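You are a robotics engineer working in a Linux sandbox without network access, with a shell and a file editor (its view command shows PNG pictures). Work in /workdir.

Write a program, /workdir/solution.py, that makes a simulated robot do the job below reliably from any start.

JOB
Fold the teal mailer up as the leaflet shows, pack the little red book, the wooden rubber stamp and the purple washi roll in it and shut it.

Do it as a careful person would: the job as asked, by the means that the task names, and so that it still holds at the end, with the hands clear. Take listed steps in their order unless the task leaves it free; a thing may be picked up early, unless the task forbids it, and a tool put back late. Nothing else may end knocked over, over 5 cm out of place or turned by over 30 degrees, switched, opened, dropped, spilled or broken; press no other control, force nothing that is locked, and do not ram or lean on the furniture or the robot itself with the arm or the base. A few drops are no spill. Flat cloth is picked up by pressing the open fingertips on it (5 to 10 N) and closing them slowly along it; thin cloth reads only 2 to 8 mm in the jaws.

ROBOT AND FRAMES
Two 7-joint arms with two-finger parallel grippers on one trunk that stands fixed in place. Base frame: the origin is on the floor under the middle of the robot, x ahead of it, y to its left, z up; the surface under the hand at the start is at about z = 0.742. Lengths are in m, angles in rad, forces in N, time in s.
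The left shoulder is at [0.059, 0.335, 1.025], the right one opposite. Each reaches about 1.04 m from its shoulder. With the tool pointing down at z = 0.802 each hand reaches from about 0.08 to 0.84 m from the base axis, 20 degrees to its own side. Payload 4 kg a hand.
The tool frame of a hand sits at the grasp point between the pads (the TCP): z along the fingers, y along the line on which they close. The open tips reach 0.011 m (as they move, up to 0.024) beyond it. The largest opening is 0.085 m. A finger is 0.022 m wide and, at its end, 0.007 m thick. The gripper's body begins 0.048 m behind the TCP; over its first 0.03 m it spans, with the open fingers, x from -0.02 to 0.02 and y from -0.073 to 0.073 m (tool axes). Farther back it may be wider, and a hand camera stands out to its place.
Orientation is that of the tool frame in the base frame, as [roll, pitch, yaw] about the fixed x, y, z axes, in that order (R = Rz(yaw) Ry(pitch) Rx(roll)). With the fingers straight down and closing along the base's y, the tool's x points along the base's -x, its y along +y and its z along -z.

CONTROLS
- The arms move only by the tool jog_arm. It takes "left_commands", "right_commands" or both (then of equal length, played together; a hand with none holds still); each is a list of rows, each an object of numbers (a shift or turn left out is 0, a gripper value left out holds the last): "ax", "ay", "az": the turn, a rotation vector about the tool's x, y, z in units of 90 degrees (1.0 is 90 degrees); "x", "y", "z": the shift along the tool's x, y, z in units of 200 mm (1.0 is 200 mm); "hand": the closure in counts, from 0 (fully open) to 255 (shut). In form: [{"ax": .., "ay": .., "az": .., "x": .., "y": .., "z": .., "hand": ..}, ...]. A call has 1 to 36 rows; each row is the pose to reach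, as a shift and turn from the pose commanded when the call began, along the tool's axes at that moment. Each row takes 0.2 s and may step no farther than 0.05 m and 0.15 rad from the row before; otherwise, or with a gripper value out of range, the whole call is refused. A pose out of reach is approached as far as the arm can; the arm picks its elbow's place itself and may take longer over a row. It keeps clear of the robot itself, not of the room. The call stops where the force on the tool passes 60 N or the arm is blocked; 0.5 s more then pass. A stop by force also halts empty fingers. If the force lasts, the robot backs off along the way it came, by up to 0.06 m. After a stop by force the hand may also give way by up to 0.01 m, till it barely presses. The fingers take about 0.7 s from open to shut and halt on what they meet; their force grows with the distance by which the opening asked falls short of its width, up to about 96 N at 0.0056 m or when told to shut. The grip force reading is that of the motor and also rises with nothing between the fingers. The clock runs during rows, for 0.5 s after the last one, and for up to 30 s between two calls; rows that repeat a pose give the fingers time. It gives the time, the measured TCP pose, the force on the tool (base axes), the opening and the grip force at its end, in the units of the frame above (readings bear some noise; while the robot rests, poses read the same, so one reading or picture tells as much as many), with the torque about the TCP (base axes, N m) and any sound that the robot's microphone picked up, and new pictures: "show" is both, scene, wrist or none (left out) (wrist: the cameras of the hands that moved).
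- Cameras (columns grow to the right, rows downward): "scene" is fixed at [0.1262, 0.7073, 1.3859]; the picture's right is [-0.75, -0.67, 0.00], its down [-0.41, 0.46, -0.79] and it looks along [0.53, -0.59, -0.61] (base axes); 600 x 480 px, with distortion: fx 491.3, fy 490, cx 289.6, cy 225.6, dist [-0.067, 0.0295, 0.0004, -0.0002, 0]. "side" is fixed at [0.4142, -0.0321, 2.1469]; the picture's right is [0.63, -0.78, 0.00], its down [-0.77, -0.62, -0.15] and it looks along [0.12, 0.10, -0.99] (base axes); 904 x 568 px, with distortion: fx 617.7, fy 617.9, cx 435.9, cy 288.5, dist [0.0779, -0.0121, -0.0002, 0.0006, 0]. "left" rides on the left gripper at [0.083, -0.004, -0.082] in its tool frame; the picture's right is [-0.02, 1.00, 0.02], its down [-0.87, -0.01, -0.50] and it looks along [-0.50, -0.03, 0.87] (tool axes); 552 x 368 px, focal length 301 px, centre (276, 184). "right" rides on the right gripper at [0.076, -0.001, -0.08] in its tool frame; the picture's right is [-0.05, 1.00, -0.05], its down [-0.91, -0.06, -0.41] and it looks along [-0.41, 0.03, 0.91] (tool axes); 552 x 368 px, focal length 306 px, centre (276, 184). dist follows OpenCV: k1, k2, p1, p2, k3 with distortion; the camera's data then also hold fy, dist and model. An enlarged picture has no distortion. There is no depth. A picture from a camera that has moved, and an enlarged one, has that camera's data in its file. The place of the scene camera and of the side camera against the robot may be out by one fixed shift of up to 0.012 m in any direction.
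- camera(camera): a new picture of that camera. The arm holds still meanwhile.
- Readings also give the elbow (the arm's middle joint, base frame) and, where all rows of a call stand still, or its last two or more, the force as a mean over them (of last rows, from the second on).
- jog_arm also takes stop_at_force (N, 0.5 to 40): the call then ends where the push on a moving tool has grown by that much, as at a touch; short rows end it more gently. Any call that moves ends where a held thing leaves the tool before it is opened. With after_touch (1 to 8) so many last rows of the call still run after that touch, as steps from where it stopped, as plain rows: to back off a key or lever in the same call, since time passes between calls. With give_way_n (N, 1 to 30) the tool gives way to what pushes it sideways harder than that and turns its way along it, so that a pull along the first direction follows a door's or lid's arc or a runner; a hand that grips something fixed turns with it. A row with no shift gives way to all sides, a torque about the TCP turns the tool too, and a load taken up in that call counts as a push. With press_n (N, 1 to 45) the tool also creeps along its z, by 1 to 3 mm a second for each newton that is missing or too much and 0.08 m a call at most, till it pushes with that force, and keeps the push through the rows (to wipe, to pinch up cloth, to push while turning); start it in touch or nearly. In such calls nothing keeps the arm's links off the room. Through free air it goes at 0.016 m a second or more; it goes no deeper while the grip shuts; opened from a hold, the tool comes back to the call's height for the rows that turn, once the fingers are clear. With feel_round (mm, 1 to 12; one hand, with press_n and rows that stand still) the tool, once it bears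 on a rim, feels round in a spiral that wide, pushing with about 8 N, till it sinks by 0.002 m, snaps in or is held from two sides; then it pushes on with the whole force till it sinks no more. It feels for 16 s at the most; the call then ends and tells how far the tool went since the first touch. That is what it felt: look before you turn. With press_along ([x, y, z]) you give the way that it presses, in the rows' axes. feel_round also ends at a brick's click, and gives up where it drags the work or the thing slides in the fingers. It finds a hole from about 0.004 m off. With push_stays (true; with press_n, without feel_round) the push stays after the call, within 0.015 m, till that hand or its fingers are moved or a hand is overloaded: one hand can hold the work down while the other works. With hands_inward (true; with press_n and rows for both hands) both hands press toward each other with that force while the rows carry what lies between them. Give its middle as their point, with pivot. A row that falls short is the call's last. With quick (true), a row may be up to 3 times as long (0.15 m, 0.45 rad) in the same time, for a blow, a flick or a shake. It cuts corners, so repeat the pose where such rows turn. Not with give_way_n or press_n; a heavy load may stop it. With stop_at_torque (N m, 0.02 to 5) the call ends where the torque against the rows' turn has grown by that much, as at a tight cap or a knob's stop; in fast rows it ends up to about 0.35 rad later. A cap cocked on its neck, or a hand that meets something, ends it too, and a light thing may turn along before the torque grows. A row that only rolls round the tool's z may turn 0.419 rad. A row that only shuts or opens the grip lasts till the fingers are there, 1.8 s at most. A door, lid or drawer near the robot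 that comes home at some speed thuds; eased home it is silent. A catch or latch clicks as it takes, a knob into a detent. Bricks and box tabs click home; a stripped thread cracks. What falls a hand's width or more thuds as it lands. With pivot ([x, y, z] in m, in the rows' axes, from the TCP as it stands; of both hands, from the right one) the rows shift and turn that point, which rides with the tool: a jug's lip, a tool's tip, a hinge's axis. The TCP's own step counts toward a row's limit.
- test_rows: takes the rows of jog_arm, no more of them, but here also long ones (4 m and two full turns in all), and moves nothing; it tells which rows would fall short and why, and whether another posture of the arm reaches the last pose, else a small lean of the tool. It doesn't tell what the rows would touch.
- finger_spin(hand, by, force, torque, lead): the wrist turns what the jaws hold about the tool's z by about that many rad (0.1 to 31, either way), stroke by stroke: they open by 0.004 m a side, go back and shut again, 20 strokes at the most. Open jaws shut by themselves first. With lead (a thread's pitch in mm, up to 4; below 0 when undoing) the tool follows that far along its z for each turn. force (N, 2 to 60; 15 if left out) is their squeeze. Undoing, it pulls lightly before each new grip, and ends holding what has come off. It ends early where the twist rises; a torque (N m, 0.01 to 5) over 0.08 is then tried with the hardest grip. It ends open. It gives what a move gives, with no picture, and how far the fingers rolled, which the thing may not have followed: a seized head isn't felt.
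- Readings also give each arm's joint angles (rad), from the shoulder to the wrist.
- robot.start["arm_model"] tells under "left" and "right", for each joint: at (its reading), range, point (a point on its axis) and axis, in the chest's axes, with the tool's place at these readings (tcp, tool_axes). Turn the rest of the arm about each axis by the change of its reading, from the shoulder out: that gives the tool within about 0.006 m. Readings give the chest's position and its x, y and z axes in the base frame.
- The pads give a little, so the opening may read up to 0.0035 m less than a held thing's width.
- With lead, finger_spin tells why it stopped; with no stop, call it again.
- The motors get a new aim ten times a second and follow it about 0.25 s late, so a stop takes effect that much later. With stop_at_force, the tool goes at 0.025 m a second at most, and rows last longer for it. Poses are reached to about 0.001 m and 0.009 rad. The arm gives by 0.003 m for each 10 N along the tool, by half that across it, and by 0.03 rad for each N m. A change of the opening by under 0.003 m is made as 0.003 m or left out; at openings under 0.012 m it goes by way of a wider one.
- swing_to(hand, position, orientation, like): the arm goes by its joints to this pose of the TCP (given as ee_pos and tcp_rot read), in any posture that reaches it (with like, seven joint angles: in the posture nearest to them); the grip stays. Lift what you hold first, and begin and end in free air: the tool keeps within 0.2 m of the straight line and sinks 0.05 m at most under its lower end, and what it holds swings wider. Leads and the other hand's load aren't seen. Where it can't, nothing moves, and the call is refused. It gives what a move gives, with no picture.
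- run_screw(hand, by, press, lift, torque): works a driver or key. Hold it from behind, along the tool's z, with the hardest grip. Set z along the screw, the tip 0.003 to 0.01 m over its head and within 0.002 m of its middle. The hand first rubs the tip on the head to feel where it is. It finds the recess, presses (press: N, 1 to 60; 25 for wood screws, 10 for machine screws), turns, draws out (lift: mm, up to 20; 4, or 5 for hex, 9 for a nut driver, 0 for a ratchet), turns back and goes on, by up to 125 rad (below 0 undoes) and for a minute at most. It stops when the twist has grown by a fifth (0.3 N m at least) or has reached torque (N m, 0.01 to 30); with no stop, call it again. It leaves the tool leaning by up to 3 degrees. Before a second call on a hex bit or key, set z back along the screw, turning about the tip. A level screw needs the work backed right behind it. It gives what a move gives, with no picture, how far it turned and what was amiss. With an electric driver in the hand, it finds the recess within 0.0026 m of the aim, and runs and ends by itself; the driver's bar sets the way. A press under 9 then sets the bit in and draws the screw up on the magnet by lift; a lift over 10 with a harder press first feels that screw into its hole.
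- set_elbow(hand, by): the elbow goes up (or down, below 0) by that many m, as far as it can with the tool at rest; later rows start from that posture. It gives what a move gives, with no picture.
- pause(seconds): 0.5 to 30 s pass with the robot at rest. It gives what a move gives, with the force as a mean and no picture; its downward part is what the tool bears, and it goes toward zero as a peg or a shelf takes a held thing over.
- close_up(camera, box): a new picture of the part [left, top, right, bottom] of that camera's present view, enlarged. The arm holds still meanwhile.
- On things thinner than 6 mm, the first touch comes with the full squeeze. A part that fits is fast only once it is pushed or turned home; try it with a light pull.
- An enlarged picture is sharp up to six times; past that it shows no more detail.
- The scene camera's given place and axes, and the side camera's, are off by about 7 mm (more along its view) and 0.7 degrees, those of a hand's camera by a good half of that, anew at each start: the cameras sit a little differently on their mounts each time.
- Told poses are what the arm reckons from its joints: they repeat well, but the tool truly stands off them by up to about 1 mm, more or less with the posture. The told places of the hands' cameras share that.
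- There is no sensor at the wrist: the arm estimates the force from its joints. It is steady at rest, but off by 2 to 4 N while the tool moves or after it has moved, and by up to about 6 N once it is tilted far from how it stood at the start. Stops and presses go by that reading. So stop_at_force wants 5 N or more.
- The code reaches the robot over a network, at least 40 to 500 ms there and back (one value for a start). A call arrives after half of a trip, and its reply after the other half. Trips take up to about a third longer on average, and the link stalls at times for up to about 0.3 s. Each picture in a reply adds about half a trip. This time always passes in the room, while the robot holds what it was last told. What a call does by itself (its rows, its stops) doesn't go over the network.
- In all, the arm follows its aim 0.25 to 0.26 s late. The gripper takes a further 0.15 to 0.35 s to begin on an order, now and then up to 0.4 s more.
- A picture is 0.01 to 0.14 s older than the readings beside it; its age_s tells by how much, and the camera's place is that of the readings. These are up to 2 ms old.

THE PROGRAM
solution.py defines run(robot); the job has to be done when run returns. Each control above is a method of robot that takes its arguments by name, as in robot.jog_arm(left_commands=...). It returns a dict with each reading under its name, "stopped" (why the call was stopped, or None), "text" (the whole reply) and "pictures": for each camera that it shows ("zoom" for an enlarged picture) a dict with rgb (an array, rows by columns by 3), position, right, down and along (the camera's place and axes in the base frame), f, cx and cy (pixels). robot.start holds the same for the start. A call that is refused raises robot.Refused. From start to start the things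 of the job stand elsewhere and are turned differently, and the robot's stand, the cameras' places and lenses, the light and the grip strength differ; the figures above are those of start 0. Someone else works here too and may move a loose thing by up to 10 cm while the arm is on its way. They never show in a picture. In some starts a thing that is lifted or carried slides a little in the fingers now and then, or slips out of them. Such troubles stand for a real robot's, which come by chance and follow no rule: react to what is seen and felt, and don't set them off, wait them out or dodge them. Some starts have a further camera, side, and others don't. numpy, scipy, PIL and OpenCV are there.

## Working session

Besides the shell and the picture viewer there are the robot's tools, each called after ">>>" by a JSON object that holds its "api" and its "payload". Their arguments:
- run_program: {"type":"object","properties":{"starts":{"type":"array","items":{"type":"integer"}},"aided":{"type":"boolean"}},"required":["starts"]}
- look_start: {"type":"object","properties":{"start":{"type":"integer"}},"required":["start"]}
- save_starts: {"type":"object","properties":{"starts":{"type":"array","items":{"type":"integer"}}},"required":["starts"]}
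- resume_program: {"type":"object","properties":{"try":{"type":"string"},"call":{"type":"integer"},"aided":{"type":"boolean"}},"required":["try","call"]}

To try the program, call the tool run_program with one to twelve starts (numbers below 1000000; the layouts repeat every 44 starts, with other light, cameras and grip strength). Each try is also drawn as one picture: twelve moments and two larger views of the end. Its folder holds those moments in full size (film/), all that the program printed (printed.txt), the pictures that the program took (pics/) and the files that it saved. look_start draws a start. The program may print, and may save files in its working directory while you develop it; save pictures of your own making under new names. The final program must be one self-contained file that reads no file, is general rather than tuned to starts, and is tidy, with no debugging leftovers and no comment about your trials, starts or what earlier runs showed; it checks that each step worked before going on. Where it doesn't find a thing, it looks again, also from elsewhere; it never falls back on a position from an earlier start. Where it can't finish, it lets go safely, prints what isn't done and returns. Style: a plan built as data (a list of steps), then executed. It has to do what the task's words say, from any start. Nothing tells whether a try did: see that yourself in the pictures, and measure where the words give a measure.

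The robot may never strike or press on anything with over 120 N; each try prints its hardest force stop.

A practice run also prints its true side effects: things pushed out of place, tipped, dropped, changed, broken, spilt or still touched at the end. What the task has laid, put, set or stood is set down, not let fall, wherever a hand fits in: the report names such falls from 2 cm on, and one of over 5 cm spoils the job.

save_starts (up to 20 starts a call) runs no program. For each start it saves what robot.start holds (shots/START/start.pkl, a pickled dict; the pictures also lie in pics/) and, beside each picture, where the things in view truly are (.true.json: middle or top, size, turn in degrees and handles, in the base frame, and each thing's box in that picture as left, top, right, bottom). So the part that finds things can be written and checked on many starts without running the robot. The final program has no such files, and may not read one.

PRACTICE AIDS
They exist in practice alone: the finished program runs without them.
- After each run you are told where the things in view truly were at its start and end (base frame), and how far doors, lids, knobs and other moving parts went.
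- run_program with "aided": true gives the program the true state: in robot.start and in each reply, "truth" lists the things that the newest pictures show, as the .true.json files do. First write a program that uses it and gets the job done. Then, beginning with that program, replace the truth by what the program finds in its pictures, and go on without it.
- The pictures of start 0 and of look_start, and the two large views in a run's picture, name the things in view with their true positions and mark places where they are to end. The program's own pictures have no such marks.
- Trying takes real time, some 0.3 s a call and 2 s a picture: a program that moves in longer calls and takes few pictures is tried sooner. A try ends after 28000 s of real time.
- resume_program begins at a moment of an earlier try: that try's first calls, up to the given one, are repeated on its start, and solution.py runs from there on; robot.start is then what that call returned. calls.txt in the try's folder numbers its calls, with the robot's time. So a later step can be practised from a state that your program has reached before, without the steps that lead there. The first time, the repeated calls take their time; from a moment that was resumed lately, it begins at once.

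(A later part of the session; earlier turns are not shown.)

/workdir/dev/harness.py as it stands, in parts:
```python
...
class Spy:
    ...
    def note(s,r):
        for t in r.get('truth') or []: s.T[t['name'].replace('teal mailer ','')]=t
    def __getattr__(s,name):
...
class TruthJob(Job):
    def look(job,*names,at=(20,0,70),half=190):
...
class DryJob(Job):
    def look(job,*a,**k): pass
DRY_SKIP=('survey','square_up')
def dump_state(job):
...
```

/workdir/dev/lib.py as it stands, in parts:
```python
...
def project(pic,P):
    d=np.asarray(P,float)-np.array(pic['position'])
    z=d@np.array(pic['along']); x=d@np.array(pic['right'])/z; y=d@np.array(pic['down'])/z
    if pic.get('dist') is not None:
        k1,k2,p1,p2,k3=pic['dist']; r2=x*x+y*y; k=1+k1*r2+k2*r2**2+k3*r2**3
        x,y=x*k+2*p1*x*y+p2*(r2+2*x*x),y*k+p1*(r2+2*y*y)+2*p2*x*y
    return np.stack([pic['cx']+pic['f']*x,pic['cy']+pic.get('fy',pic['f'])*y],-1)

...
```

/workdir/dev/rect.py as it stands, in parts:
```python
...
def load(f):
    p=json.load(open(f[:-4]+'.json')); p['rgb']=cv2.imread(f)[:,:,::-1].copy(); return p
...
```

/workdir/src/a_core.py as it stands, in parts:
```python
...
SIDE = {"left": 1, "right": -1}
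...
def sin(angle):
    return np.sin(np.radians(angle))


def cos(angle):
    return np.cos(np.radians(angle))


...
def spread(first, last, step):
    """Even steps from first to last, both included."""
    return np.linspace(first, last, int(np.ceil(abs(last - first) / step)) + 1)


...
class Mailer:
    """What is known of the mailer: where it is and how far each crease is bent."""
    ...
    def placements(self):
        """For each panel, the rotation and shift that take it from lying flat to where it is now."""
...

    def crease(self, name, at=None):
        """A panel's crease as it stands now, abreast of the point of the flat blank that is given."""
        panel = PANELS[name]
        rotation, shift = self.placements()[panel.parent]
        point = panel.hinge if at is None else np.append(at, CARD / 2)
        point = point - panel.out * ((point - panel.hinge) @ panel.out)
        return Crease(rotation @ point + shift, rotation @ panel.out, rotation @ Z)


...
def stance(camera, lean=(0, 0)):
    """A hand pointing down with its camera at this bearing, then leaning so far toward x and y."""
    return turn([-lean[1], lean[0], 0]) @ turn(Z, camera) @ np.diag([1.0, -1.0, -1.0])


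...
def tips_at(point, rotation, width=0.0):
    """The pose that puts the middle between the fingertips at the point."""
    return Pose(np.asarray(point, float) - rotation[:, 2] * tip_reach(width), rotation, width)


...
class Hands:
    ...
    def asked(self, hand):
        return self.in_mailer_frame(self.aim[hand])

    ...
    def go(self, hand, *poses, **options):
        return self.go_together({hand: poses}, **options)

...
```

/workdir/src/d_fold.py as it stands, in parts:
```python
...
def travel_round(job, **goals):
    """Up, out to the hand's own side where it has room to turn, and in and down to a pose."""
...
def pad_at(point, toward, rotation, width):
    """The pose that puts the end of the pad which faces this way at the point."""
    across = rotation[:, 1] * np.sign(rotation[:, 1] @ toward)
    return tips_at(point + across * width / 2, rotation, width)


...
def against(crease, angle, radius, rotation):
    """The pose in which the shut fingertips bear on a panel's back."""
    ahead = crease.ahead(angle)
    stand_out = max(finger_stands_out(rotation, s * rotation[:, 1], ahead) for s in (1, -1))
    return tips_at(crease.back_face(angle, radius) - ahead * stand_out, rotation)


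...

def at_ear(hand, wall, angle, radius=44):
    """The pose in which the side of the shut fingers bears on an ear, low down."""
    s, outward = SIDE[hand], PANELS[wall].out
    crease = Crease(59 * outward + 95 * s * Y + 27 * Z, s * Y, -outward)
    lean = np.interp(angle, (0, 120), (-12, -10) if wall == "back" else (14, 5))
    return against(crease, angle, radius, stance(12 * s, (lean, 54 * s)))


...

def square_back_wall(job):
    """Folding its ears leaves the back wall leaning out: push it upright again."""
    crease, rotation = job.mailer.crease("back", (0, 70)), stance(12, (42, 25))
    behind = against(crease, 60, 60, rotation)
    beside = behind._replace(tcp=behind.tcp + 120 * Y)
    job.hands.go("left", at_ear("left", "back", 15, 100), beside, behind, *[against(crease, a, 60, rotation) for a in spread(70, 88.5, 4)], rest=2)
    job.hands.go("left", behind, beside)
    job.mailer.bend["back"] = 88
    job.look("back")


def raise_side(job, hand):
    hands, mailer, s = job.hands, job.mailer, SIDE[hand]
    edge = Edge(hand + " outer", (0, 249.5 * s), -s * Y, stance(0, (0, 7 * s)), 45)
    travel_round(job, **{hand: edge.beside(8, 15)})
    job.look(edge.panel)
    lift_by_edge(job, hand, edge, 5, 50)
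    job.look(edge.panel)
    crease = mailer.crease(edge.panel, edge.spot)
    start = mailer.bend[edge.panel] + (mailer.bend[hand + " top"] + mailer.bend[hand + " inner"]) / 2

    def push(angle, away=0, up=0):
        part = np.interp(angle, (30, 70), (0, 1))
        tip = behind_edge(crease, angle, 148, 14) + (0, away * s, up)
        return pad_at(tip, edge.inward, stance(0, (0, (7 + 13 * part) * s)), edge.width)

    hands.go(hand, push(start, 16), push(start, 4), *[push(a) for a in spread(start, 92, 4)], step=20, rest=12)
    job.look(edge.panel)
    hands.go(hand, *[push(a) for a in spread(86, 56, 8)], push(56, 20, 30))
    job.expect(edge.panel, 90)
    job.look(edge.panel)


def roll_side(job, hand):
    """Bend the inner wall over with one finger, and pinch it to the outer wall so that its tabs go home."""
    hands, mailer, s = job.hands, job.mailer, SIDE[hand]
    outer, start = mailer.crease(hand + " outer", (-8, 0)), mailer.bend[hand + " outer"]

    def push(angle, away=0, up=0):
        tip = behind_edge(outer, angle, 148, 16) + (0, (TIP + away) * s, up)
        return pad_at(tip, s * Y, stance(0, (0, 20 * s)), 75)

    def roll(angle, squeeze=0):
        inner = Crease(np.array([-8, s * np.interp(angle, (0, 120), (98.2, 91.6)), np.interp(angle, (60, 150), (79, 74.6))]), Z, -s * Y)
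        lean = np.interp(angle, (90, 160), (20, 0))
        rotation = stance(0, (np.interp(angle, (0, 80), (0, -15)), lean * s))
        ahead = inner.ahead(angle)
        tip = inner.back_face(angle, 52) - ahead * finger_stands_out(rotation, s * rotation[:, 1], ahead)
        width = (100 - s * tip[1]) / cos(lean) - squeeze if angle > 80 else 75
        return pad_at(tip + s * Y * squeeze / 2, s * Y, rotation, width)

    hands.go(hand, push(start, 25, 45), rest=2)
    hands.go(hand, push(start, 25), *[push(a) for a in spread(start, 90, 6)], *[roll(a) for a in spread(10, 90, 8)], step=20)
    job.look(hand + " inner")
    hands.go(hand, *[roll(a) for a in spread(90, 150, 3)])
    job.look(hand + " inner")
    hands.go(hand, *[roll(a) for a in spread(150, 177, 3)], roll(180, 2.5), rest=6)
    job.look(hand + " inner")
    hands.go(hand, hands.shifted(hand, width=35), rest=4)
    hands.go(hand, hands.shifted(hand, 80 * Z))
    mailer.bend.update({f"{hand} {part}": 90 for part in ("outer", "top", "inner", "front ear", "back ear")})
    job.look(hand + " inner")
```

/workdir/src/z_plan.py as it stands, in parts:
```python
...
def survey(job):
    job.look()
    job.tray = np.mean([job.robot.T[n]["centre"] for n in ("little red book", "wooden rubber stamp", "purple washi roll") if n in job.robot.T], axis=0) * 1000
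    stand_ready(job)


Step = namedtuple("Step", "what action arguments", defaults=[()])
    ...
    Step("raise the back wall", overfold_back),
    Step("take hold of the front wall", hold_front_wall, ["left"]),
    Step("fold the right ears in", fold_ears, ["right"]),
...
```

```bash
cd /workdir && cat dev/rect.py | head -40; cat dev/mont.py; ls shots/*/pics/000_side.png | wc -l
```

```text
import sys,json,cv2,numpy as np
sys.path.insert(0,'/workdir/dev')
from lib import *
def load(f):
    p=json.load(open(f[:-4]+'.json')); p['rgb']=cv2.imread(f)[:,:,::-1].copy(); return p
def rectify(pic,o,ex,ey,xr,yr,s,grid=10,lab=20):
    xs=np.arange(xr[0],xr[1],1/s); ys=np.arange(yr[0],yr[1],1/s)
    P=np.array(o)+xs[None,:,None]/1000*ex+ys[:,None,None]/1000*ey
    uv=(project(pic,P)-0.5).astype(np.float32)
    im=cv2.remap(pic['rgb'][:,:,::-1].copy(),uv[...,0],uv[...,1],cv2.INTER_CUBIC)
    im=((im/255)**0.6*255).astype(np.uint8)
    ov=im.copy()
    for x in range(xr[0],xr[1]):
        if x%grid==0: cv2.line(ov,(int((x-xr[0])*s),0),(int((x-xr[0])*s),9999),(0,0,255) if x%50==0 else (255,0,0),1)
    for y in range(yr[0],yr[1]):
        if y%grid==0: cv2.line(ov,(0,int((y-yr[0])*s)),(9999,int((y-yr[0])*s)),(0,0,255) if y%50==0 else (255,0,0),1)
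    im=cv2.addWeighted(im,0.75,ov,0.25,0)
    for x in range(xr[0],xr[1]):
        if x%lab==0: cv2.putText(im,str(x),(int((x-xr[0])*s)-10,12),0,0.4,(0,0,255),1)
    for y in range(yr[0],yr[1]):
        if y%lab==0: cv2.putText(im,str(y),(0,int((y-yr[0])*s)+4),0,0.4,(0,0,255),1)
    return im
#!/usr/bin/env python3
import sys,cv2,numpy as np,glob,os
# usage: mont.py cols width files...   -> /tmp/a.png
cols=int(sys.argv[1]); w=int(sys.argv[2]); fs=sys.argv[3:]
ims=[]
for f in fs:
    im=cv2.imread(f); im=cv2.resize(im,(w,int(w*im.shape[0]/im.shape[1])),interpolation=cv2.INTER_AREA if w<im.shape[1] else cv2.INTER_CUBIC)
    m=np.percentile(im,97); im=(np.clip(im/max(m,1),0,1)**0.75*255).astype(np.uint8)
    cv2.putText(im,os.path.basename(f)[:-4],(4,16),0,0.55,(0,0,255),2); ims.append(im)
h=max(i.shape[0] for i in ims); ims=[np.pad(i,((0,h-i.shape[0]),(0,0),(0,0))) for i in ims]
while len(ims)%cols: ims.append(ims[0]*0)
cv2.imwrite('/tmp/a.png',np.vstack([np.hstack(ims[i:i+cols]) for i in range(0,len(ims),cols)]))
20
```

```bash
cd /workdir && cat > /tmp/lay.py <<'E'
import sys; sys.path.insert(0,'/workdir/dev')
from rect import *
import json
ims=[]
for s in range(20):
    p=load(f'shots/{s}/pics/000_side.png'); T=json.load(open(f'shots/{s}/pics/000_side.true.json')); T=T if isinstance(T,list) else T.get('things',T); T={t['name']:t for t in T}
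    sc=0.26; xs=np.arange(150,1150,1/sc); ys=np.arange(800,-500,-1/sc)
    P=np.stack([np.broadcast_to(xs[::-1,None],(len(xs),len(ys))),np.broadcast_to(ys[None],(len(xs),len(ys))),np.full((len(xs),len(ys)),742)],-1)/1000
    uv=project(p,P).astype(np.float32); im=cv2.remap(p['rgb'][:,:,::-1].copy(),uv[...,0],uv[...,1],cv2.INTER_LINEAR)
    im=(np.clip(im/np.percentile(im,98),0,1)**0.7*255).astype(np.uint8)
    x,y=np.array(T['teal mailer']['centre'][:2])*1000; tray=np.mean([T[n]['centre'] for n in ("little red book","wooden rubber stamp","purple washi roll") if n in T],axis=0)*1000
    for gx,col in ((max(425,min(x-22,tray[0]-75)),(0,255,255)),(485,(0,0,255))):
        g=np.array([gx,max(np.clip(y,230,270),tray[1]+355)]); c,sn=np.cos(np.radians(20)),np.sin(np.radians(20))
        Q=np.array([(-60,-252),(60,-252),(60,252),(-60,252)])@np.array([[c,sn],[-sn,c]])+g
        cv2.polylines(im,[np.int32(np.c_[(800-Q[:,1])*sc,(1150-Q[:,0])*sc])],True,col,1)
    cv2.putText(im,str(s),(4,16),0,0.55,(0,0,255),2); ims.append(im)
cv2.imwrite('/tmp/a.png',np.vstack([np.hstack(ims[i:i+5]) for i in range(0,20,5)]))
E
python3 /tmp/lay.py
```

```text
(no output)
```

View /tmp/a.png

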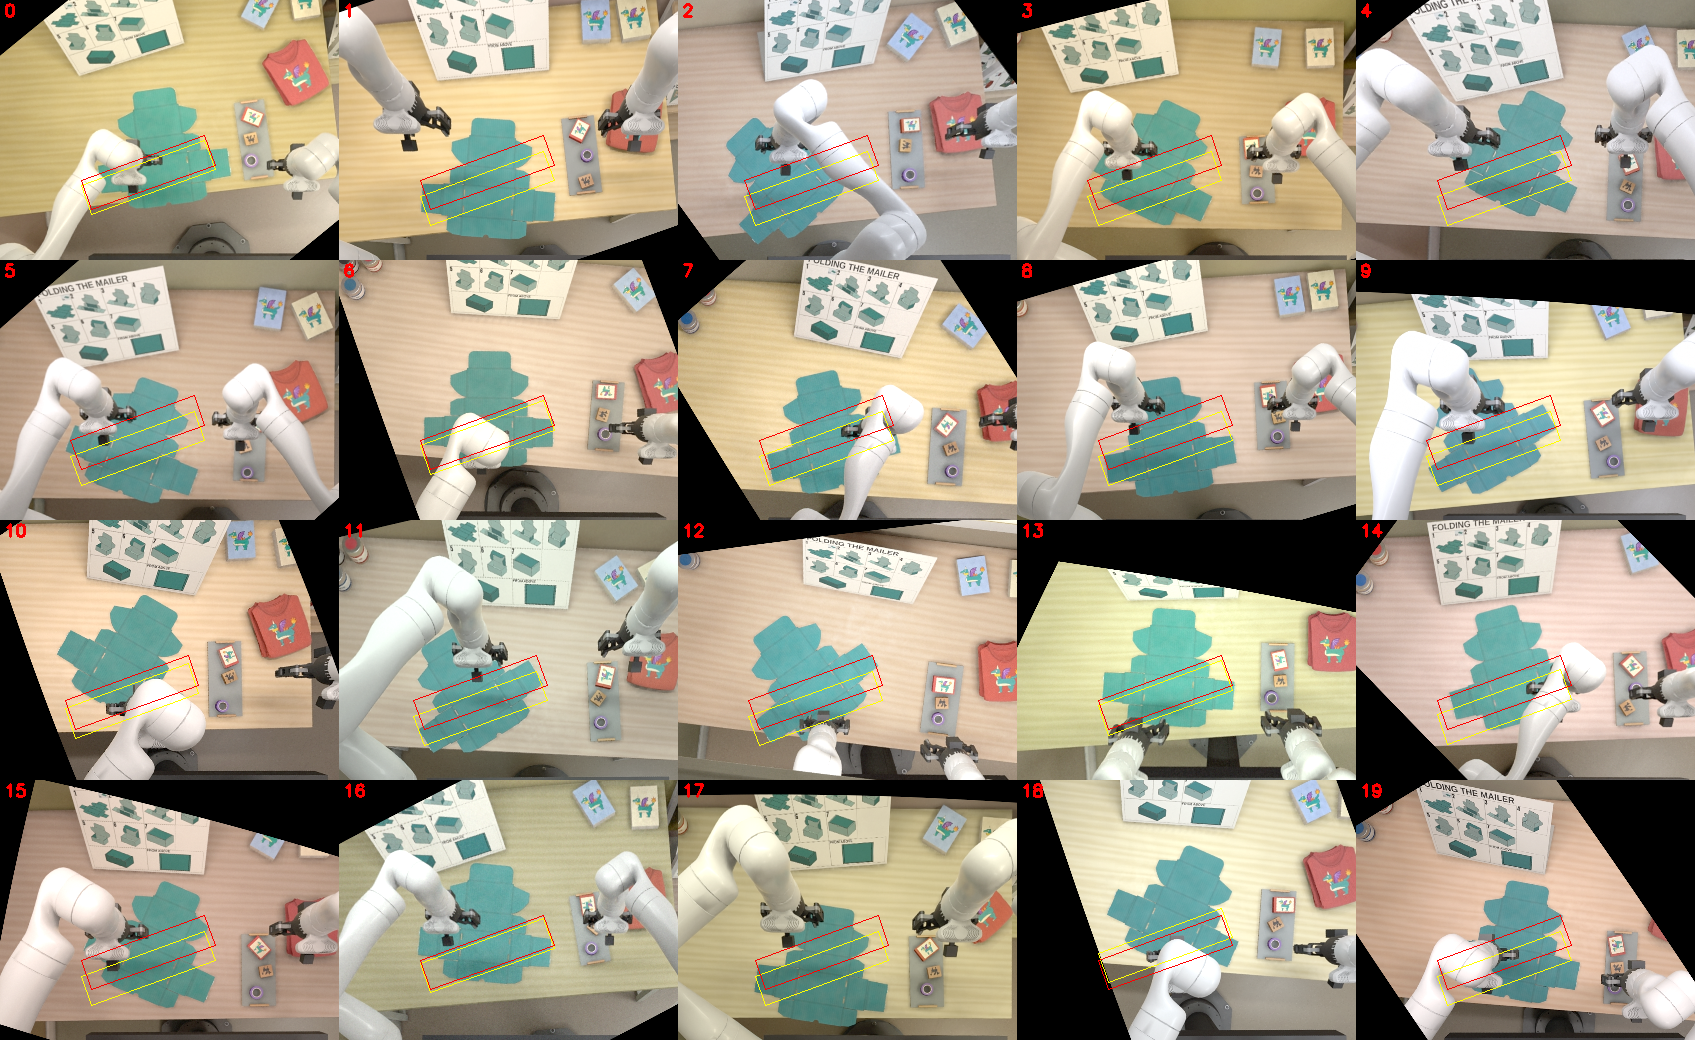

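```bash
cd /workdir && python3 - <<'E'
import re
s=open('src/d_fold.py').read()
s=s.replace('''def square_back_wall(job):
    """Folding its ears leaves the back wall leaning out: push it upright again."""
    crease, rotation = job.mailer.crease("back", (0, 70)), stance(12, (42, 25))
    behind = against(crease, 60, 60, rotation)
    beside = behind._replace(tcp=behind.tcp + 120 * Y)
    job.hands.go("left", at_ear("left", "back", 15, 100), beside, behind, *[against(crease, a, 60, rotation) for a in spread(70, 88.5, 4)], rest=2)
    job.hands.go("left", behind, beside)
''','''def square_back_wall(job, hand):
    """Folding its ears leaves the back wall leaning out: push it upright again."""
    s = SIDE[hand]
    crease, rotation = job.mailer.crease("back", (0, 70 * s)), stance(12 * s, (38, 25 * s))
    behind = against(crease, 60, 60, rotation)
    beside = behind._replace(tcp=behind.tcp + 120 * s * Y)
    job.hands.go(hand, at_ear(hand, "back", 15, 100), beside, behind, *[against(crease, a, 60, rotation) for a in spread(70, 88.5, 4)], rest=2)
    job.hands.go(hand, behind, beside, at_ear(hand, "back", 15, 100))
''')
s=s.replace('''def at_ear(''','''def draw_out(job):
    """Slide the mailer by its front wall to where both arms have room at its sides."""
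    hands, mailer = job.hands, job.mailer
    held = hands.asked(job.holder)
    mailer.origin[:2], mailer.yaw = (500, max(230, job.tray[1] + 365)), 15
    hands.go(job.holder, held, step=12)
    job.look()


def at_ear(''')
open('src/d_fold.py','w').write(s)
s=open('src/z_plan.py').read()
a=s.index('    Step("take hold of the front wall"'); 
s=s[:a]+'''    Step("take hold of the front wall", hold_front_wall, ["right"]),
    Step("draw the mailer out", draw_out),
    Step("fold the left ears in", fold_ears, ["left"]),
    Step("change hands", hold_front_wall, ["left"]),
    Step("fold the right ears in", fold_ears, ["right"]),
    Step("set the back wall upright", square_back_wall, ["right"]),
    Step("raise the right outer wall", raise_side, ["right"]),
    Step("roll the right inner wall in", roll_side, ["right"]),
    Step("change hands", hold_front_wall, ["right"]),
    Step("raise the left outer wall", raise_side, ["left"]),
    Step("roll the left inner wall in", roll_side, ["left"]),
]
'''
open('src/z_plan.py','w').write(s)
E
sed -i "s/DRY_SKIP=('survey','square_up')/DRY_SKIP=('survey','square_up','draw_out')/" dev/harness.py
cat > dev/d4 <<'E'
#!/bin/bash
# [P="x y yaw;..."] dev/d4 first last
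cd /workdir; IFS=';' read -ra A <<< "${P:-415 222 22;420 300 18;512 225 22;475 300 22}"
for p in "${A[@]}"; do (python3 dev/dry.py $p $@ 2>&1 | grep -E "LIMIT|HANDS|TABLE|j6=|Error|^[0-9]" | sed -E 's/ [a-z ]+:-?[0-9]+\([^)]*\)//g' | awk '/^[0-9]/{h=$1;next}{print h,$0}' > "/tmp/d_$p.txt") & done; wait; for p in "${A[@]}"; do echo "-- $p"; cat "/tmp/d_$p.txt"; done
E
dev/b2; P="500 230 20;500 300 20;500 230 8;500 300 8" dev/d4 5 15
```

```text
-- 500 230 20
10   t=237.1 r n=22 LIMIT (0.0, 'rj6') short 531
10   t=240.4 r n=12 LIMIT (0.0, 'rj6') short 495
15   t=329.6 l n=24 j6=0.03
15   t=334.7 l n=21 j6=0.03
15   t=339.0 l n=17 j6=0.10
15   t=340.9 l n= 5 j6=0.10
-- 500 300 20
10   t=237.1 r n=22 LIMIT (0.0, 'rj2') short 849
10   t=240.4 r n=12 LIMIT (0.0, 'rj6') short 588
15   t=329.6 l n=24 j6=0.14
15   t=334.7 l n=21 j6=0.08
15   t=339.0 l n=17 j6=0.08
15   t=340.9 l n= 5 j6=0.08
-- 500 230 8
10   t=236.7 r n=22 LIMIT (0.0, 'rj6') short 438
10   t=240.0 r n=12 LIMIT (0.0, 'rj6') short 414
15   t=334.3 l n=21 j6=0.11
15   t=338.6 l n=17 j6=0.10
15   t=340.5 l n= 5 j6=0.10
-- 500 300 8
10   t=236.7 r n=22 LIMIT (0.0, 'rj2') short 753
10   t=240.0 r n=12 LIMIT (0.0, 'rj2') short 736
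15   t=334.3 l n=21 j6=0.13
15   t=338.6 l n=17 j6=0.11
15   t=340.5 l n= 5 j6=0.11
```

```bash
cd /workdir && python3 - <<'E'
s=open('src/d_fold.py').read()
s=s.replace('''def square_back_wall(job, hand):
    """Folding its ears leaves the back wall leaning out: push it upright again."""
    s = SIDE[hand]
    crease, rotation = job.mailer.crease("back", (0, 70 * s)), stance(12 * s, (38, 25 * s))
    behind = against(crease, 60, 60, rotation)
    beside = behind._replace(tcp=behind.tcp + 120 * s * Y)
    job.hands.go(hand, at_ear(hand, "back", 15, 100), beside, behind, *[against(crease, a, 60, rotation) for a in spread(70, 88.5, 4)], rest=2)
    job.hands.go(hand, behind, beside, at_ear(hand, "back", 15, 100))
''','''def square_back_wall(job):
    """Folding its ears leaves the back wall leaning out: push it upright again."""
    crease, rotation = job.mailer.crease("back", (0, 70)), stance(12, (38, 25))
    behind = against(crease, 60, 60, rotation)
    beside = behind._replace(tcp=behind.tcp + 120 * Y)
    upright = tips_at((0, 230, 100), stance(0))
    travel_round(job, left=upright)
    job.hands.go("left", beside, behind, *[against(crease, a, 60, rotation) for a in spread(70, 88.5, 4)], rest=2)
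    job.hands.go("left", behind, beside, upright)
''')
s=s.replace('(hand + " outer", (-8, 0))','(hand + " outer", (-20, 0))').replace('np.array([-8, s *','np.array([-20, s *').replace('(0, 80), (0, -15)','(0, 80), (0, -8)')
s=s.replace("job.tray[1] + 365)), 15","job.tray[1] + 365)), 10")
open('src/d_fold.py','w').write(s)
s=open('src/z_plan.py').read()
a=s.index('    Step("set the back wall upright"'); 
s=s[:a]+'''    Step("change hands", hold_front_wall, ["right"]),
    Step("set the back wall upright", square_back_wall),
    Step("raise the left outer wall", raise_side, ["left"]),
    Step("roll the left inner wall in", roll_side, ["left"]),
    Step("change hands", hold_front_wall, ["left"]),
    Step("raise the right outer wall", raise_side, ["right"]),
    Step("roll the right inner wall in", roll_side, ["right"]),
]
'''
open('src/z_plan.py','w').write(s)
E
dev/b2; P="500 230 10;500 300 10" dev/d4 5 16; python3 dev/dry.py 500 250 10 10 13 | cut -c1-200; P="415 222 22;420 300 18" dev/d4 5 5
```

```text
-- 500 230 10
11   t=252.2 l n=17 LIMIT (0.0, 'lj6') short 39
11   t=255.1 l n=10 LIMIT (0.0, 'lj6') short 39
-- 500 300 10
11   t=252.2 l n=17 LIMIT (0.0, 'lj6') short 116
11   t=255.1 l n=10 LIMIT (0.0, 'lj6') short 116
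10 change hands
  t=240.0 r n=13 front:-1(pad1@8)
  t=243.0 r n= 1 front:-1(pad1@0)
11 set the back wall upright
  t=252.2 l n=17 LIMIT (0.0, 'lj6') short 54 back:1(pad-1@14)
  t=255.1 l n=10 LIMIT (0.0, 'lj6') short 54
12 raise the left outer wall
  t=259.3 l n= 5 left inner:2(pad-1@4)
  t=260.6 l n= 2 left inner:-1(pad-1@0)
  t=261.7 l n= 1 left inner:-2(pad-1@0)
  t=267.6 l n=25 left inner:-1(pad-1@0)
  t=275.5 l n=35 left inner:-5(pad-1@4)
13 roll the left inner wall in
  t=285.2 l n=24 left inner:-3(backing1@4) left front ear:3(pad-1@22)
  t=290.3 l n=21 left front ear:3(pad-1@0)
  t=294.6 l n=17 left front ear:1(pad-1@10)
  t=296.5 l n= 5 left outer:-2(pad-1@0)
time 297.8
-- 415 222 22
-- 420 300 18
```

```bash
cd /workdir && python3 - <<'E'
s=open('src/d_fold.py').read()
a=s.index('def square_back_wall'); b=s.index('def raise_side')
s=s[:a]+'''def square_back_wall(job, hand):
    """Folding its ears leaves the back wall leaning out: push it upright again by a wing of the lid."""
    s = SIDE[hand]

    def push(angle):
        return pad_at(job.mailer.bent(back=angle).spot(hand + " wing", (208, 132 * s, 0)), -X, stance(90 * s, (0, 20 * s)), 45)

    travel_round(job, **{hand: push(68)._replace(tcp=push(68).tcp + 60 * s * Y)})
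    job.look("back")
    job.hands.go(hand, *[push(a) for a in spread(68, 90, 3)], rest=2)
    job.hands.go(hand, push(82), push(82)._replace(tcp=push(82).tcp + 60 * s * Y))
    job.mailer.bend["back"] = 89
    job.look("back")


'''+s[b:]
open('src/d_fold.py','w').write(s)
s=open('src/a_core.py').read()
s=s.replace('''    def crease(self, name, at=None):''','''    def bent(self, **bends):
        """The mailer as it would be with these creases bent otherwise."""
        other = Mailer(self.origin, self.yaw)
        other.bend = {**self.bend, **bends}
        return other

    def spot(self, name, point):
        """Where a point of a panel, given as on the flat blank, is now."""
        rotation, shift = self.placements()[name]
        return rotation @ point + shift

    def crease(self, name, at=None):''')
open('src/a_core.py','w').write(s)
s=open('src/z_plan.py').read()
a=s.index('''    Step("change hands", hold_front_wall, ["right"]),
    Step("set the back'''); 
s=s[:a]+'''    Step("set the back wall upright", square_back_wall, ["right"]),
    Step("raise the right outer wall", raise_side, ["right"]),
    Step("roll the right inner wall in", roll_side, ["right"]),
    Step("change hands", hold_front_wall, ["right"]),
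    Step("raise the left outer wall", raise_side, ["left"]),
    Step("roll the left inner wall in", roll_side, ["left"]),
]
'''
open('src/z_plan.py','w').write(s)
E
dev/b2; P="500 230 10;500 300 10" dev/d4 5 16; python3 dev/dry.py 500 250 10 10 10 | cut -c1-200; dev/b2 25:16 4; cat runs/025_start16/calls.txt | sed -n '55,64p' | cut -c1-150
```

```text
-- 500 230 10
-- 500 300 10
10   t=239.0 r n=12 LIMIT (0.17, 'rj4') short 0
10 set the back wall upright
  t=239.0 r n=12 right wing:-4(pad1@1)
time 240.5
resume 025_start16 call 57
55 109.6 s close_up
56 110.2 s camera
57 110.8 s camera
58 112.5 s jog_arm
59 121.3 s jog_arm
60 123.0 s jog_arm
61 124.7 s jog_arm
62 126.0 s jog_arm
63 126.4 s close_up
64 127.0 s camera
```

```bash
cd /workdir && dev/b2
```

```text
(no output)
```

>>> {"api": "run_program", "payload": {"starts": [16,5,17,10], "aided": true}}

```text
start 16: the program ran to its end; ended at 458 s after 243 calls; force stops 0; side effects: mailer front is still touched; picture: runs/026_start16/film.png
truly, at the start (base frame, m): teal mailer middle [0.496, 0.224, 0.745], turned -95.0 degrees; little red book middle [0.649, -0.167, 0.757], turned -172.0 degrees; teal mailer inside top [0.5, 0.224, 0.746], turned -95.0 degrees; wooden rubber stamp middle [0.567, -0.193, 0.758], turned 50.0 degrees; purple washi roll middle [0.487, -0.179, 0.758], turned -75.0 degrees; order board middle [0.565, -0.174, 0.75], turned -80.0 degrees; teal mailer front wall middle [0.402, 0.233, 0.745], turned to 0.0 degrees (shut 90.0, open 0.0); teal mailer back wall middle [0.592, 0.216, 0.745], turned to -0.0 degrees (shut 90.0, open 0.0); teal mailer left outer wall middle [0.509, 0.359, 0.745], turned to -0.0 degrees (shut 90.0, open 0.0); teal mailer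 left front ear middle [0.414, 0.354, 0.745], turned to -0.0 degrees (shut 90.0, open 0.0); teal mailer right outer wall middle [0.484, 0.09, 0.745], turned to -0.0 degrees (shut 90.0, open 0.0); teal mailer left back ear middle [0.601, 0.337, 0.745], turned to 0.0 degrees (shut 90.0, open 0.0); teal mailer right front ear middle [0.392, 0.112, 0.745], turned to -0.0 degrees (shut 90.0, open 0.0); teal mailer right back ear middle [0.579, 0.095, 0.745], turned to 0.0 degrees (shut 90.0, open 0.0); teal mailer left wall top middle [0.512, 0.399, 0.745], turned to 0.0 degrees (shut 90.0, open 0.0); folded red t-shirt middle [0.673, -0.367, 0.773]
truly, at the end (base frame, m): teal mailer middle [0.501, 0.231, 0.745], turned -80.0 degrees; little red book middle [0.649, -0.167, 0.757], turned -172.0 degrees; teal mailer inside top [0.505, 0.231, 0.747], turned -80.0 degrees; wooden rubber stamp middle [0.567, -0.193, 0.758], turned 50.0 degrees; purple washi roll middle [0.487, -0.179, 0.758], turned -75.0 degrees; teal mailer right front ear middle [0.484, 0.131, 0.781], turned to 89.5 degrees (shut 90.0, open 0.0); teal mailer front wall middle [0.442, 0.221, 0.781], turned to 89.1 degrees (shut 90.0, open 0.0); teal mailer right wall top middle [0.517, 0.137, 0.819], turned to 80.2 degrees (shut 90.0, open 0.0); teal mailer right inner wall middle [0.516, 0.14, 0.783], turned to 99.1 degrees (shut 90.0, open 0.0); teal mailer right outer wall middle [0.517, 0.133, 0.782], turned to 89.7 degrees (shut 90.0, open 0.0); teal mailer left front ear middle [0.452, 0.318, 0.781], turned to 91.7 degrees (shut 90.0, open 0.0); teal mailer left lid wing middle [0.554, 0.356, 0.874], turned to -0.0 degrees (shut 90.0, open 0.0); teal mailer left back ear middle [0.519, 0.327,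 0.781], turned to 95.9 degrees (shut 90.0, open 0.0); teal mailer right back ear middle [0.55, 0.142, 0.781], turned to 89.5 degrees (shut 90.0, open 0.0); teal mailer back wall middle [0.56, 0.241, 0.782], turned to 88.4 degrees (shut 90.0, open 0.0); teal mailer left outer wall middle [0.478, 0.364, 0.745], turned to 0.0 degrees (shut 90.0, open 0.0)
truly, parts that move: teal mailer front wall turns from 90 (shut) to 0 (open) degrees: 0 at the start, 0 to 161.2 on the way, 89.1 at the end; teal mailer back wall turns from 90 (shut) to 0 (open) degrees: -0 at the start, -0 to 162.9 on the way, 88.4 at the end; teal mailer left outer wall turns from 90 (shut) to 0 (open) degrees: -0 at the start, -0 to 0.2 on the way, 0 at the end; teal mailer left front ear turns from 90 (shut) to 0 (open) degrees: -0 at the start, -78 to 172 on the way, 91.7 at the end; teal mailer right outer wall turns from 90 (shut) to 0 (open) degrees: -0 at the start, -0.1 to 90.4 on the way, 89.7 at the end; teal mailer left back ear turns from 90 (shut) to 0 (open) degrees: 0 at the start, -78.8 to 165.7 on the way, 95.9 at the end; teal mailer right front ear turns from 90 (shut) to 0 (open) degrees: -0 at the start, -78 to 172 on the way, 89.5 at the end; teal mailer right back ear turns from 90 (shut) to 0 (open) degrees: 0 at the start, -78.8 to 160.8 on the way, 89.5 at the end

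start 5: the program ran to its end; ended at 162 s after 98 calls; force stops 0; side effects: mailer front is still touched; mailer left back ear is still touched; mailer left dust is still touched; picture: runs/026_start5/film.png
truly, at the start (base frame, m): teal mailer middle [0.434, 0.279, 0.747], turned -76.0 degrees; little red book middle [0.521, -0.149, 0.759], turned 9.0 degrees; teal mailer inside top [0.438, 0.28, 0.748], turned -76.0 degrees; wooden rubber stamp middle [0.427, -0.119, 0.76], turned 87.0 degrees; purple washi roll middle [0.328, -0.123, 0.759], turned 137.0 degrees; order board middle [0.433, -0.133, 0.752], turned -91.0 degrees; teal mailer back wall middle [0.527, 0.302, 0.747], turned to -0.0 degrees (shut 90.0, open 0.0); teal mailer right back ear middle [0.555, 0.184, 0.747], turned to 0.0 degrees (shut 90.0, open 0.0); teal mailer right outer wall middle [0.467, 0.148, 0.747], turned to -0.0 degrees (shut 90.0, open 0.0); teal mailer front wall middle [0.342, 0.255, 0.747], turned to 0.0 degrees (shut 90.0, open 0.0); teal mailer left back ear middle [0.495, 0.42, 0.747], turned to 0.0 degrees (shut 90.0, open 0.0); teal mailer right inner wall middle [0.487, 0.071, 0.747], turned to 0.0 degrees (shut 90.0, open 0.0); teal mailer left outer wall middle [0.401, 0.409, 0.747], turned to -0.0 degrees (shut 90.0, open 0.0); teal mailer lid middle [0.618, 0.325, 0.747], turned to -0.0 degrees (shut 90.0, open 0.0); teal mailer right wall top middle [0.477, 0.109, 0.747], turned to 0.0 degrees (shut 90.0, open 0.0); teal mailer right front ear middle [0.373, 0.138, 0.747], turned to -0.0 degrees (shut 90.0, open 0.0)
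truly, at the end (base frame, m): teal mailer middle [0.497, 0.218, 0.747], turned -81.0 degrees; little red book middle [0.521, -0.149, 0.759], turned 9.0 degrees; teal mailer inside top [0.501, 0.219, 0.749], turned -81.0 degrees; wooden rubber stamp middle [0.427, -0.119, 0.76], turned 87.0 degrees; purple washi roll middle [0.328, -0.123, 0.759], turned 137.0 degrees; teal mailer left back ear middle [0.524, 0.343, 0.781], turned to 24.3 degrees (shut 90.0, open 0.0); teal mailer front wall middle [0.44, 0.21, 0.783], turned to 91.4 degrees (shut 90.0, open 0.0); teal mailer left outer wall middle [0.477, 0.352, 0.747], turned to 0.0 degrees (shut 90.0, open 0.0); teal mailer right front ear middle [0.438, 0.094, 0.783], turned to -44.5 degrees (shut 90.0, open 0.0); teal mailer left wall top middle [0.471, 0.391, 0.747], turned to 1.0 degrees (shut 90.0, open 0.0); teal mailer left lid wing middle [0.539, 0.34, 0.877], turned to 1.2 degrees (shut 90.0, open 0.0); teal mailer left inner wall middle [0.465, 0.43, 0.748], turned to 0.1 degrees (shut 90.0, open 0.0); teal mailer right outer wall middle [0.517, 0.085, 0.747], turned to 0.4 degrees (shut 90.0, open 0.0); teal mailer back wall middle [0.553, 0.227, 0.784], turned to 94.4 degrees (shut 90.0, open 0.0); teal mailer left front ear middle [0.404, 0.32, 0.783], turned to -44.5 degrees (shut 90.0, open 0.0); teal mailer lid middle [0.556, 0.227, 0.877], turned to -11.0 degrees (shut 90.0, open 0.0)
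truly, parts that move: teal mailer back wall turns from 90 (shut) to 0 (open) degrees: -0 at the start, -0 to 163.1 on the way, 94.4 at the end; teal mailer right back ear turns from 90 (shut) to 0 (open) degrees: 0 at the start, -78.8 to 0 on the way, -44.7 at the end; teal mailer right outer wall turns from 90 (shut) to 0 (open) degrees: -0 at the start, -0 to 0.5 on the way, 0.4 at the end; teal mailer front wall turns from 90 (shut) to 0 (open) degrees: 0 at the start, 0 to 161.4 on the way, 91.4 at the end; teal mailer left back ear turns from 90 (shut) to 0 (open) degrees: 0 at the start, -78.8 to 24.4 on the way, 24.3 at the end; teal mailer right inner wall turns from 90 (shut) to 0 (open) degrees: 0 at the start, 0 to 0.4 on the way, 0.4 at the end; teal mailer left outer wall turns from 90 (shut) to 0 (open) degrees: -0 at the start, -0 to -0 on the way, 0 at the end; teal mailer lid turns from 90 (shut) to 0 (open) degrees: -0 at the start, -31.6 to 7.8 on the way, -11 at the end
EXC

start 17: the program ran to its end; ended at 354 s after 189 calls; force stops 0; side effects: mailer front is still touched; picture: runs/026_start17/film.png
truly, at the start (base frame, m): teal mailer middle [0.342, 0.246, 0.737], turned -99.0 degrees; little red book middle [0.489, -0.152, 0.749], turned -51.0 degrees; teal mailer inside top [0.346, 0.246, 0.738], turned -99.0 degrees; wooden rubber stamp middle [0.403, -0.179, 0.75], turned 101.0 degrees; purple washi roll middle [0.338, -0.152, 0.75], turned 165.0 degrees; teal mailer back wall middle [0.437, 0.232, 0.737], turned to -0.0 degrees (shut 90.0, open 0.0); teal mailer lid middle [0.529, 0.218, 0.737], turned to -0.0 degrees (shut 90.0, open 0.0); teal mailer left back ear middle [0.453, 0.353, 0.737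], turned to 0.0 degrees (shut 90.0, open 0.0); teal mailer left lid wing middle [0.546, 0.331, 0.737], turned to 0.0 degrees (shut 90.0, open 0.0); order board middle [0.407, -0.154, 0.742], turned -88.0 degrees; teal mailer left outer wall middle [0.362, 0.38, 0.737], turned to -0.0 degrees (shut 90.0, open 0.0); teal mailer tuck flap middle [0.618, 0.205, 0.737], turned to -0.0 degrees (shut 90.0, open 0.0); teal mailer right back ear middle [0.417, 0.112, 0.737], turned to 0.0 degrees (shut 90.0, open 0.0); teal mailer right lid wing middle [0.512, 0.105, 0.737], turned to 0.0 degrees (shut 90.0, open 0.0); teal mailer left wall top middle [0.368, 0.419, 0.737], turned to 0.0 degrees (shut 90.0, open 0.0); teal mailer right inner wall middle [0.31, 0.035, 0.737], turned to 0.0 degrees (shut 90.0, open 0.0)
truly, at the end (base frame, m): teal mailer middle [0.501, 0.229, 0.737], turned -80.0 degrees; little red book middle [0.489, -0.152, 0.749], turned -51.0 degrees; teal mailer inside top [0.505, 0.229, 0.738], turned -80.0 degrees; wooden rubber stamp middle [0.403, -0.179, 0.75], turned 101.0 degrees; purple washi roll middle [0.338, -0.152, 0.75], turned 165.0 degrees; teal mailer right front ear middle [0.485, 0.129, 0.772], turned to 89.5 degrees (shut 90.0, open 0.0); teal mailer right inner wall middle [0.516, 0.144, 0.776], turned to 90.8 degrees (shut 90.0, open 0.0); teal mailer right outer wall middle [0.518, 0.132, 0.773], turned to 89.2 degrees (shut 90.0, open 0.0); teal mailer right wall top middle [0.518, 0.134, 0.81], turned to 78.9 degrees (shut 90.0, open 0.0); teal mailer left front ear middle [0.451, 0.311, 0.772], turned to 100.5 degrees (shut 90.0, open 0.0); teal mailer right back ear middle [0.55, 0.141, 0.772], turned to 89.5 degrees (shut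 90.0, open 0.0); teal mailer front wall middle [0.442, 0.218, 0.773], turned to 88.8 degrees (shut 90.0, open 0.0); teal mailer left back ear middle [0.516, 0.326, 0.772], turned to 93.1 degrees (shut 90.0, open 0.0); teal mailer left outer wall middle [0.477, 0.362, 0.737], turned to 0.2 degrees (shut 90.0, open 0.0); teal mailer back wall middle [0.559, 0.239, 0.773], turned to 90.0 degrees (shut 90.0, open 0.0); teal mailer right lid wing middle [0.598, 0.13, 0.864], turned to 0.2 degrees (shut 90.0, open 0.0)
truly, parts that move: teal mailer back wall turns from 90 (shut) to 0 (open) degrees: -0 at the start, -0 to 162.4 on the way, 90 at the end; teal mailer lid turns from 90 (shut) to 0 (open) degrees: -0 at the start, -40.5 to 7.5 on the way, -19.5 at the end; teal mailer left back ear turns from 90 (shut) to 0 (open) degrees: 0 at the start, -78.3 to 159.9 on the way, 93.1 at the end; teal mailer left lid wing turns from 90 (shut) to 0 (open) degrees: 0 at the start, 0 to 4.1 on the way, 0 at the end; teal mailer left outer wall turns from 90 (shut) to 0 (open) degrees: -0 at the start, -0 to 0.2 on the way, 0.2 at the end; teal mailer tuck flap turns from 90 (shut) to 0 (open) degrees: -0 at the start, -0 to 0.7 on the way, 0.7 at the end; teal mailer right back ear turns from 90 (shut) to 0 (open) degrees: 0 at the start, -78.3 to 161.1 on the way, 89.5 at the end; teal mailer right lid wing turns from 90 (shut) to 0 (open) degrees: 0 at the start, 0 to 0.2 on the way, 0.2 at the end
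EXC

start 10: the program ran to its end; ended at 437 s after 244 calls; force stops 0; side effects: mailer front is still touched; picture: runs/026_start10/film.png
truly, at the start (base frame, m): teal mailer middle [0.549, 0.338, 0.745], turned -120.0 degrees; little red book middle [0.617, -0.069, 0.757], turned 22.0 degrees; teal mailer inside top [0.553, 0.336, 0.747], turned -120.0 degrees; wooden rubber stamp middle [0.54, -0.074, 0.758], turned -66.0 degrees; purple washi roll middle [0.43, -0.046, 0.758], turned -7.0 degrees; order board middle [0.533, -0.063, 0.751], turned -89.0 degrees; folded red t-shirt middle [0.732, -0.263, 0.774]; teal mailer right front ear middle [0.407, 0.279, 0.745], turned to -0.0 degrees (shut 90.0, open 0.0); teal mailer front wall middle [0.467, 0.385, 0.745], turned to 0.0 degrees (shut 90.0, open 0.0); folded red t-shirt middle [0.736, -0.255, 0.754]; teal mailer right outer wall middle [0.482, 0.221, 0.745], turned to -0.0 degrees (shut 90.0, open 0.0); teal mailer right wall top middle [0.462, 0.186, 0.745], turned to 0.0 degrees (shut 90.0, open 0.0); teal mailer right inner wall middle [0.443, 0.152, 0.745], turned to 0.0 degrees (shut 90.0, open 0.0); teal mailer left front ear middle [0.528, 0.49, 0.745], turned to -0.0 degrees (shut 90.0, open 0.0); teal mailer right back ear middle [0.571, 0.186, 0.745], turned to 0.0 degrees (shut 90.0, open 0.0); teal mailer back wall middle [0.632, 0.29, 0.745], turned to -0.0 degrees (shut 90.0, open 0.0)
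truly, at the end (base frame, m): teal mailer middle [0.501, 0.302, 0.745], turned -80.0 degrees; little red book middle [0.617, -0.069, 0.757], turned 22.0 degrees; teal mailer inside top [0.505, 0.303, 0.747], turned -80.0 degrees; wooden rubber stamp middle [0.54, -0.074, 0.758], turned -66.0 degrees; purple washi roll middle [0.43, -0.046, 0.758], turned -7.0 degrees; teal mailer right front ear middle [0.485, 0.203, 0.781], turned to 89.5 degrees (shut 90.0, open 0.0); teal mailer front wall middle [0.443, 0.292, 0.782], turned to 88.9 degrees (shut 90.0, open 0.0); teal mailer right wall top middle [0.517, 0.208, 0.819], turned to 79.9 degrees (shut 90.0, open 0.0); teal mailer right inner wall middle [0.517, 0.212, 0.784], turned to 99.5 degrees (shut 90.0, open 0.0); teal mailer right outer wall middle [0.518, 0.205, 0.782], turned to 89.7 degrees (shut 90.0, open 0.0); teal mailer left front ear middle [0.453, 0.389, 0.781], turned to 91.9 degrees (shut 90.0, open 0.0); teal mailer left lid wing middle [0.558, 0.427, 0.874], turned to 0.0 degrees (shut 90.0, open 0.0); teal mailer left back ear middle [0.52, 0.398, 0.782], turned to 96.3 degrees (shut 90.0, open 0.0); teal mailer right back ear middle [0.551, 0.214, 0.782], turned to 89.5 degrees (shut 90.0, open 0.0); teal mailer left outer wall middle [0.479, 0.435, 0.745], turned to 0.0 degrees (shut 90.0, open 0.0); teal mailer back wall middle [0.562, 0.312, 0.782], turned to 86.9 degrees (shut 90.0, open 0.0)
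truly, parts that move: teal mailer right front ear turns from 90 (shut) to 0 (open) degrees: -0 at the start, -77.5 to 172 on the way, 89.5 at the end; teal mailer front wall turns from 90 (shut) to 0 (open) degrees: 0 at the start, 0 to 161.1 on the way, 88.9 at the end; teal mailer right outer wall turns from 90 (shut) to 0 (open) degrees: -0 at the start, -0.2 to 90.3 on the way, 89.7 at the end; teal mailer right wall top turns from 90 (shut) to 0 (open) degrees: 0 at the start, -0.3 to 98 on the way, 79.9 at the end; teal mailer right inner wall turns from 90 (shut) to 0 (open) degrees: 0 at the start, 0 to 109.3 on the way, 99.5 at the end; teal mailer left front ear turns from 90 (shut) to 0 (open) degrees: -0 at the start, -77.5 to 172 on the way, 91.9 at the end; teal mailer right back ear turns from 90 (shut) to 0 (open) degrees: 0 at the start, -78.8 to 161.8 on the way, 89.5 at the end; teal mailer back wall turns from 90 (shut) to 0 (open) degrees: -0 at the start, -0 to 163 on the way, 86.9 at the end
```

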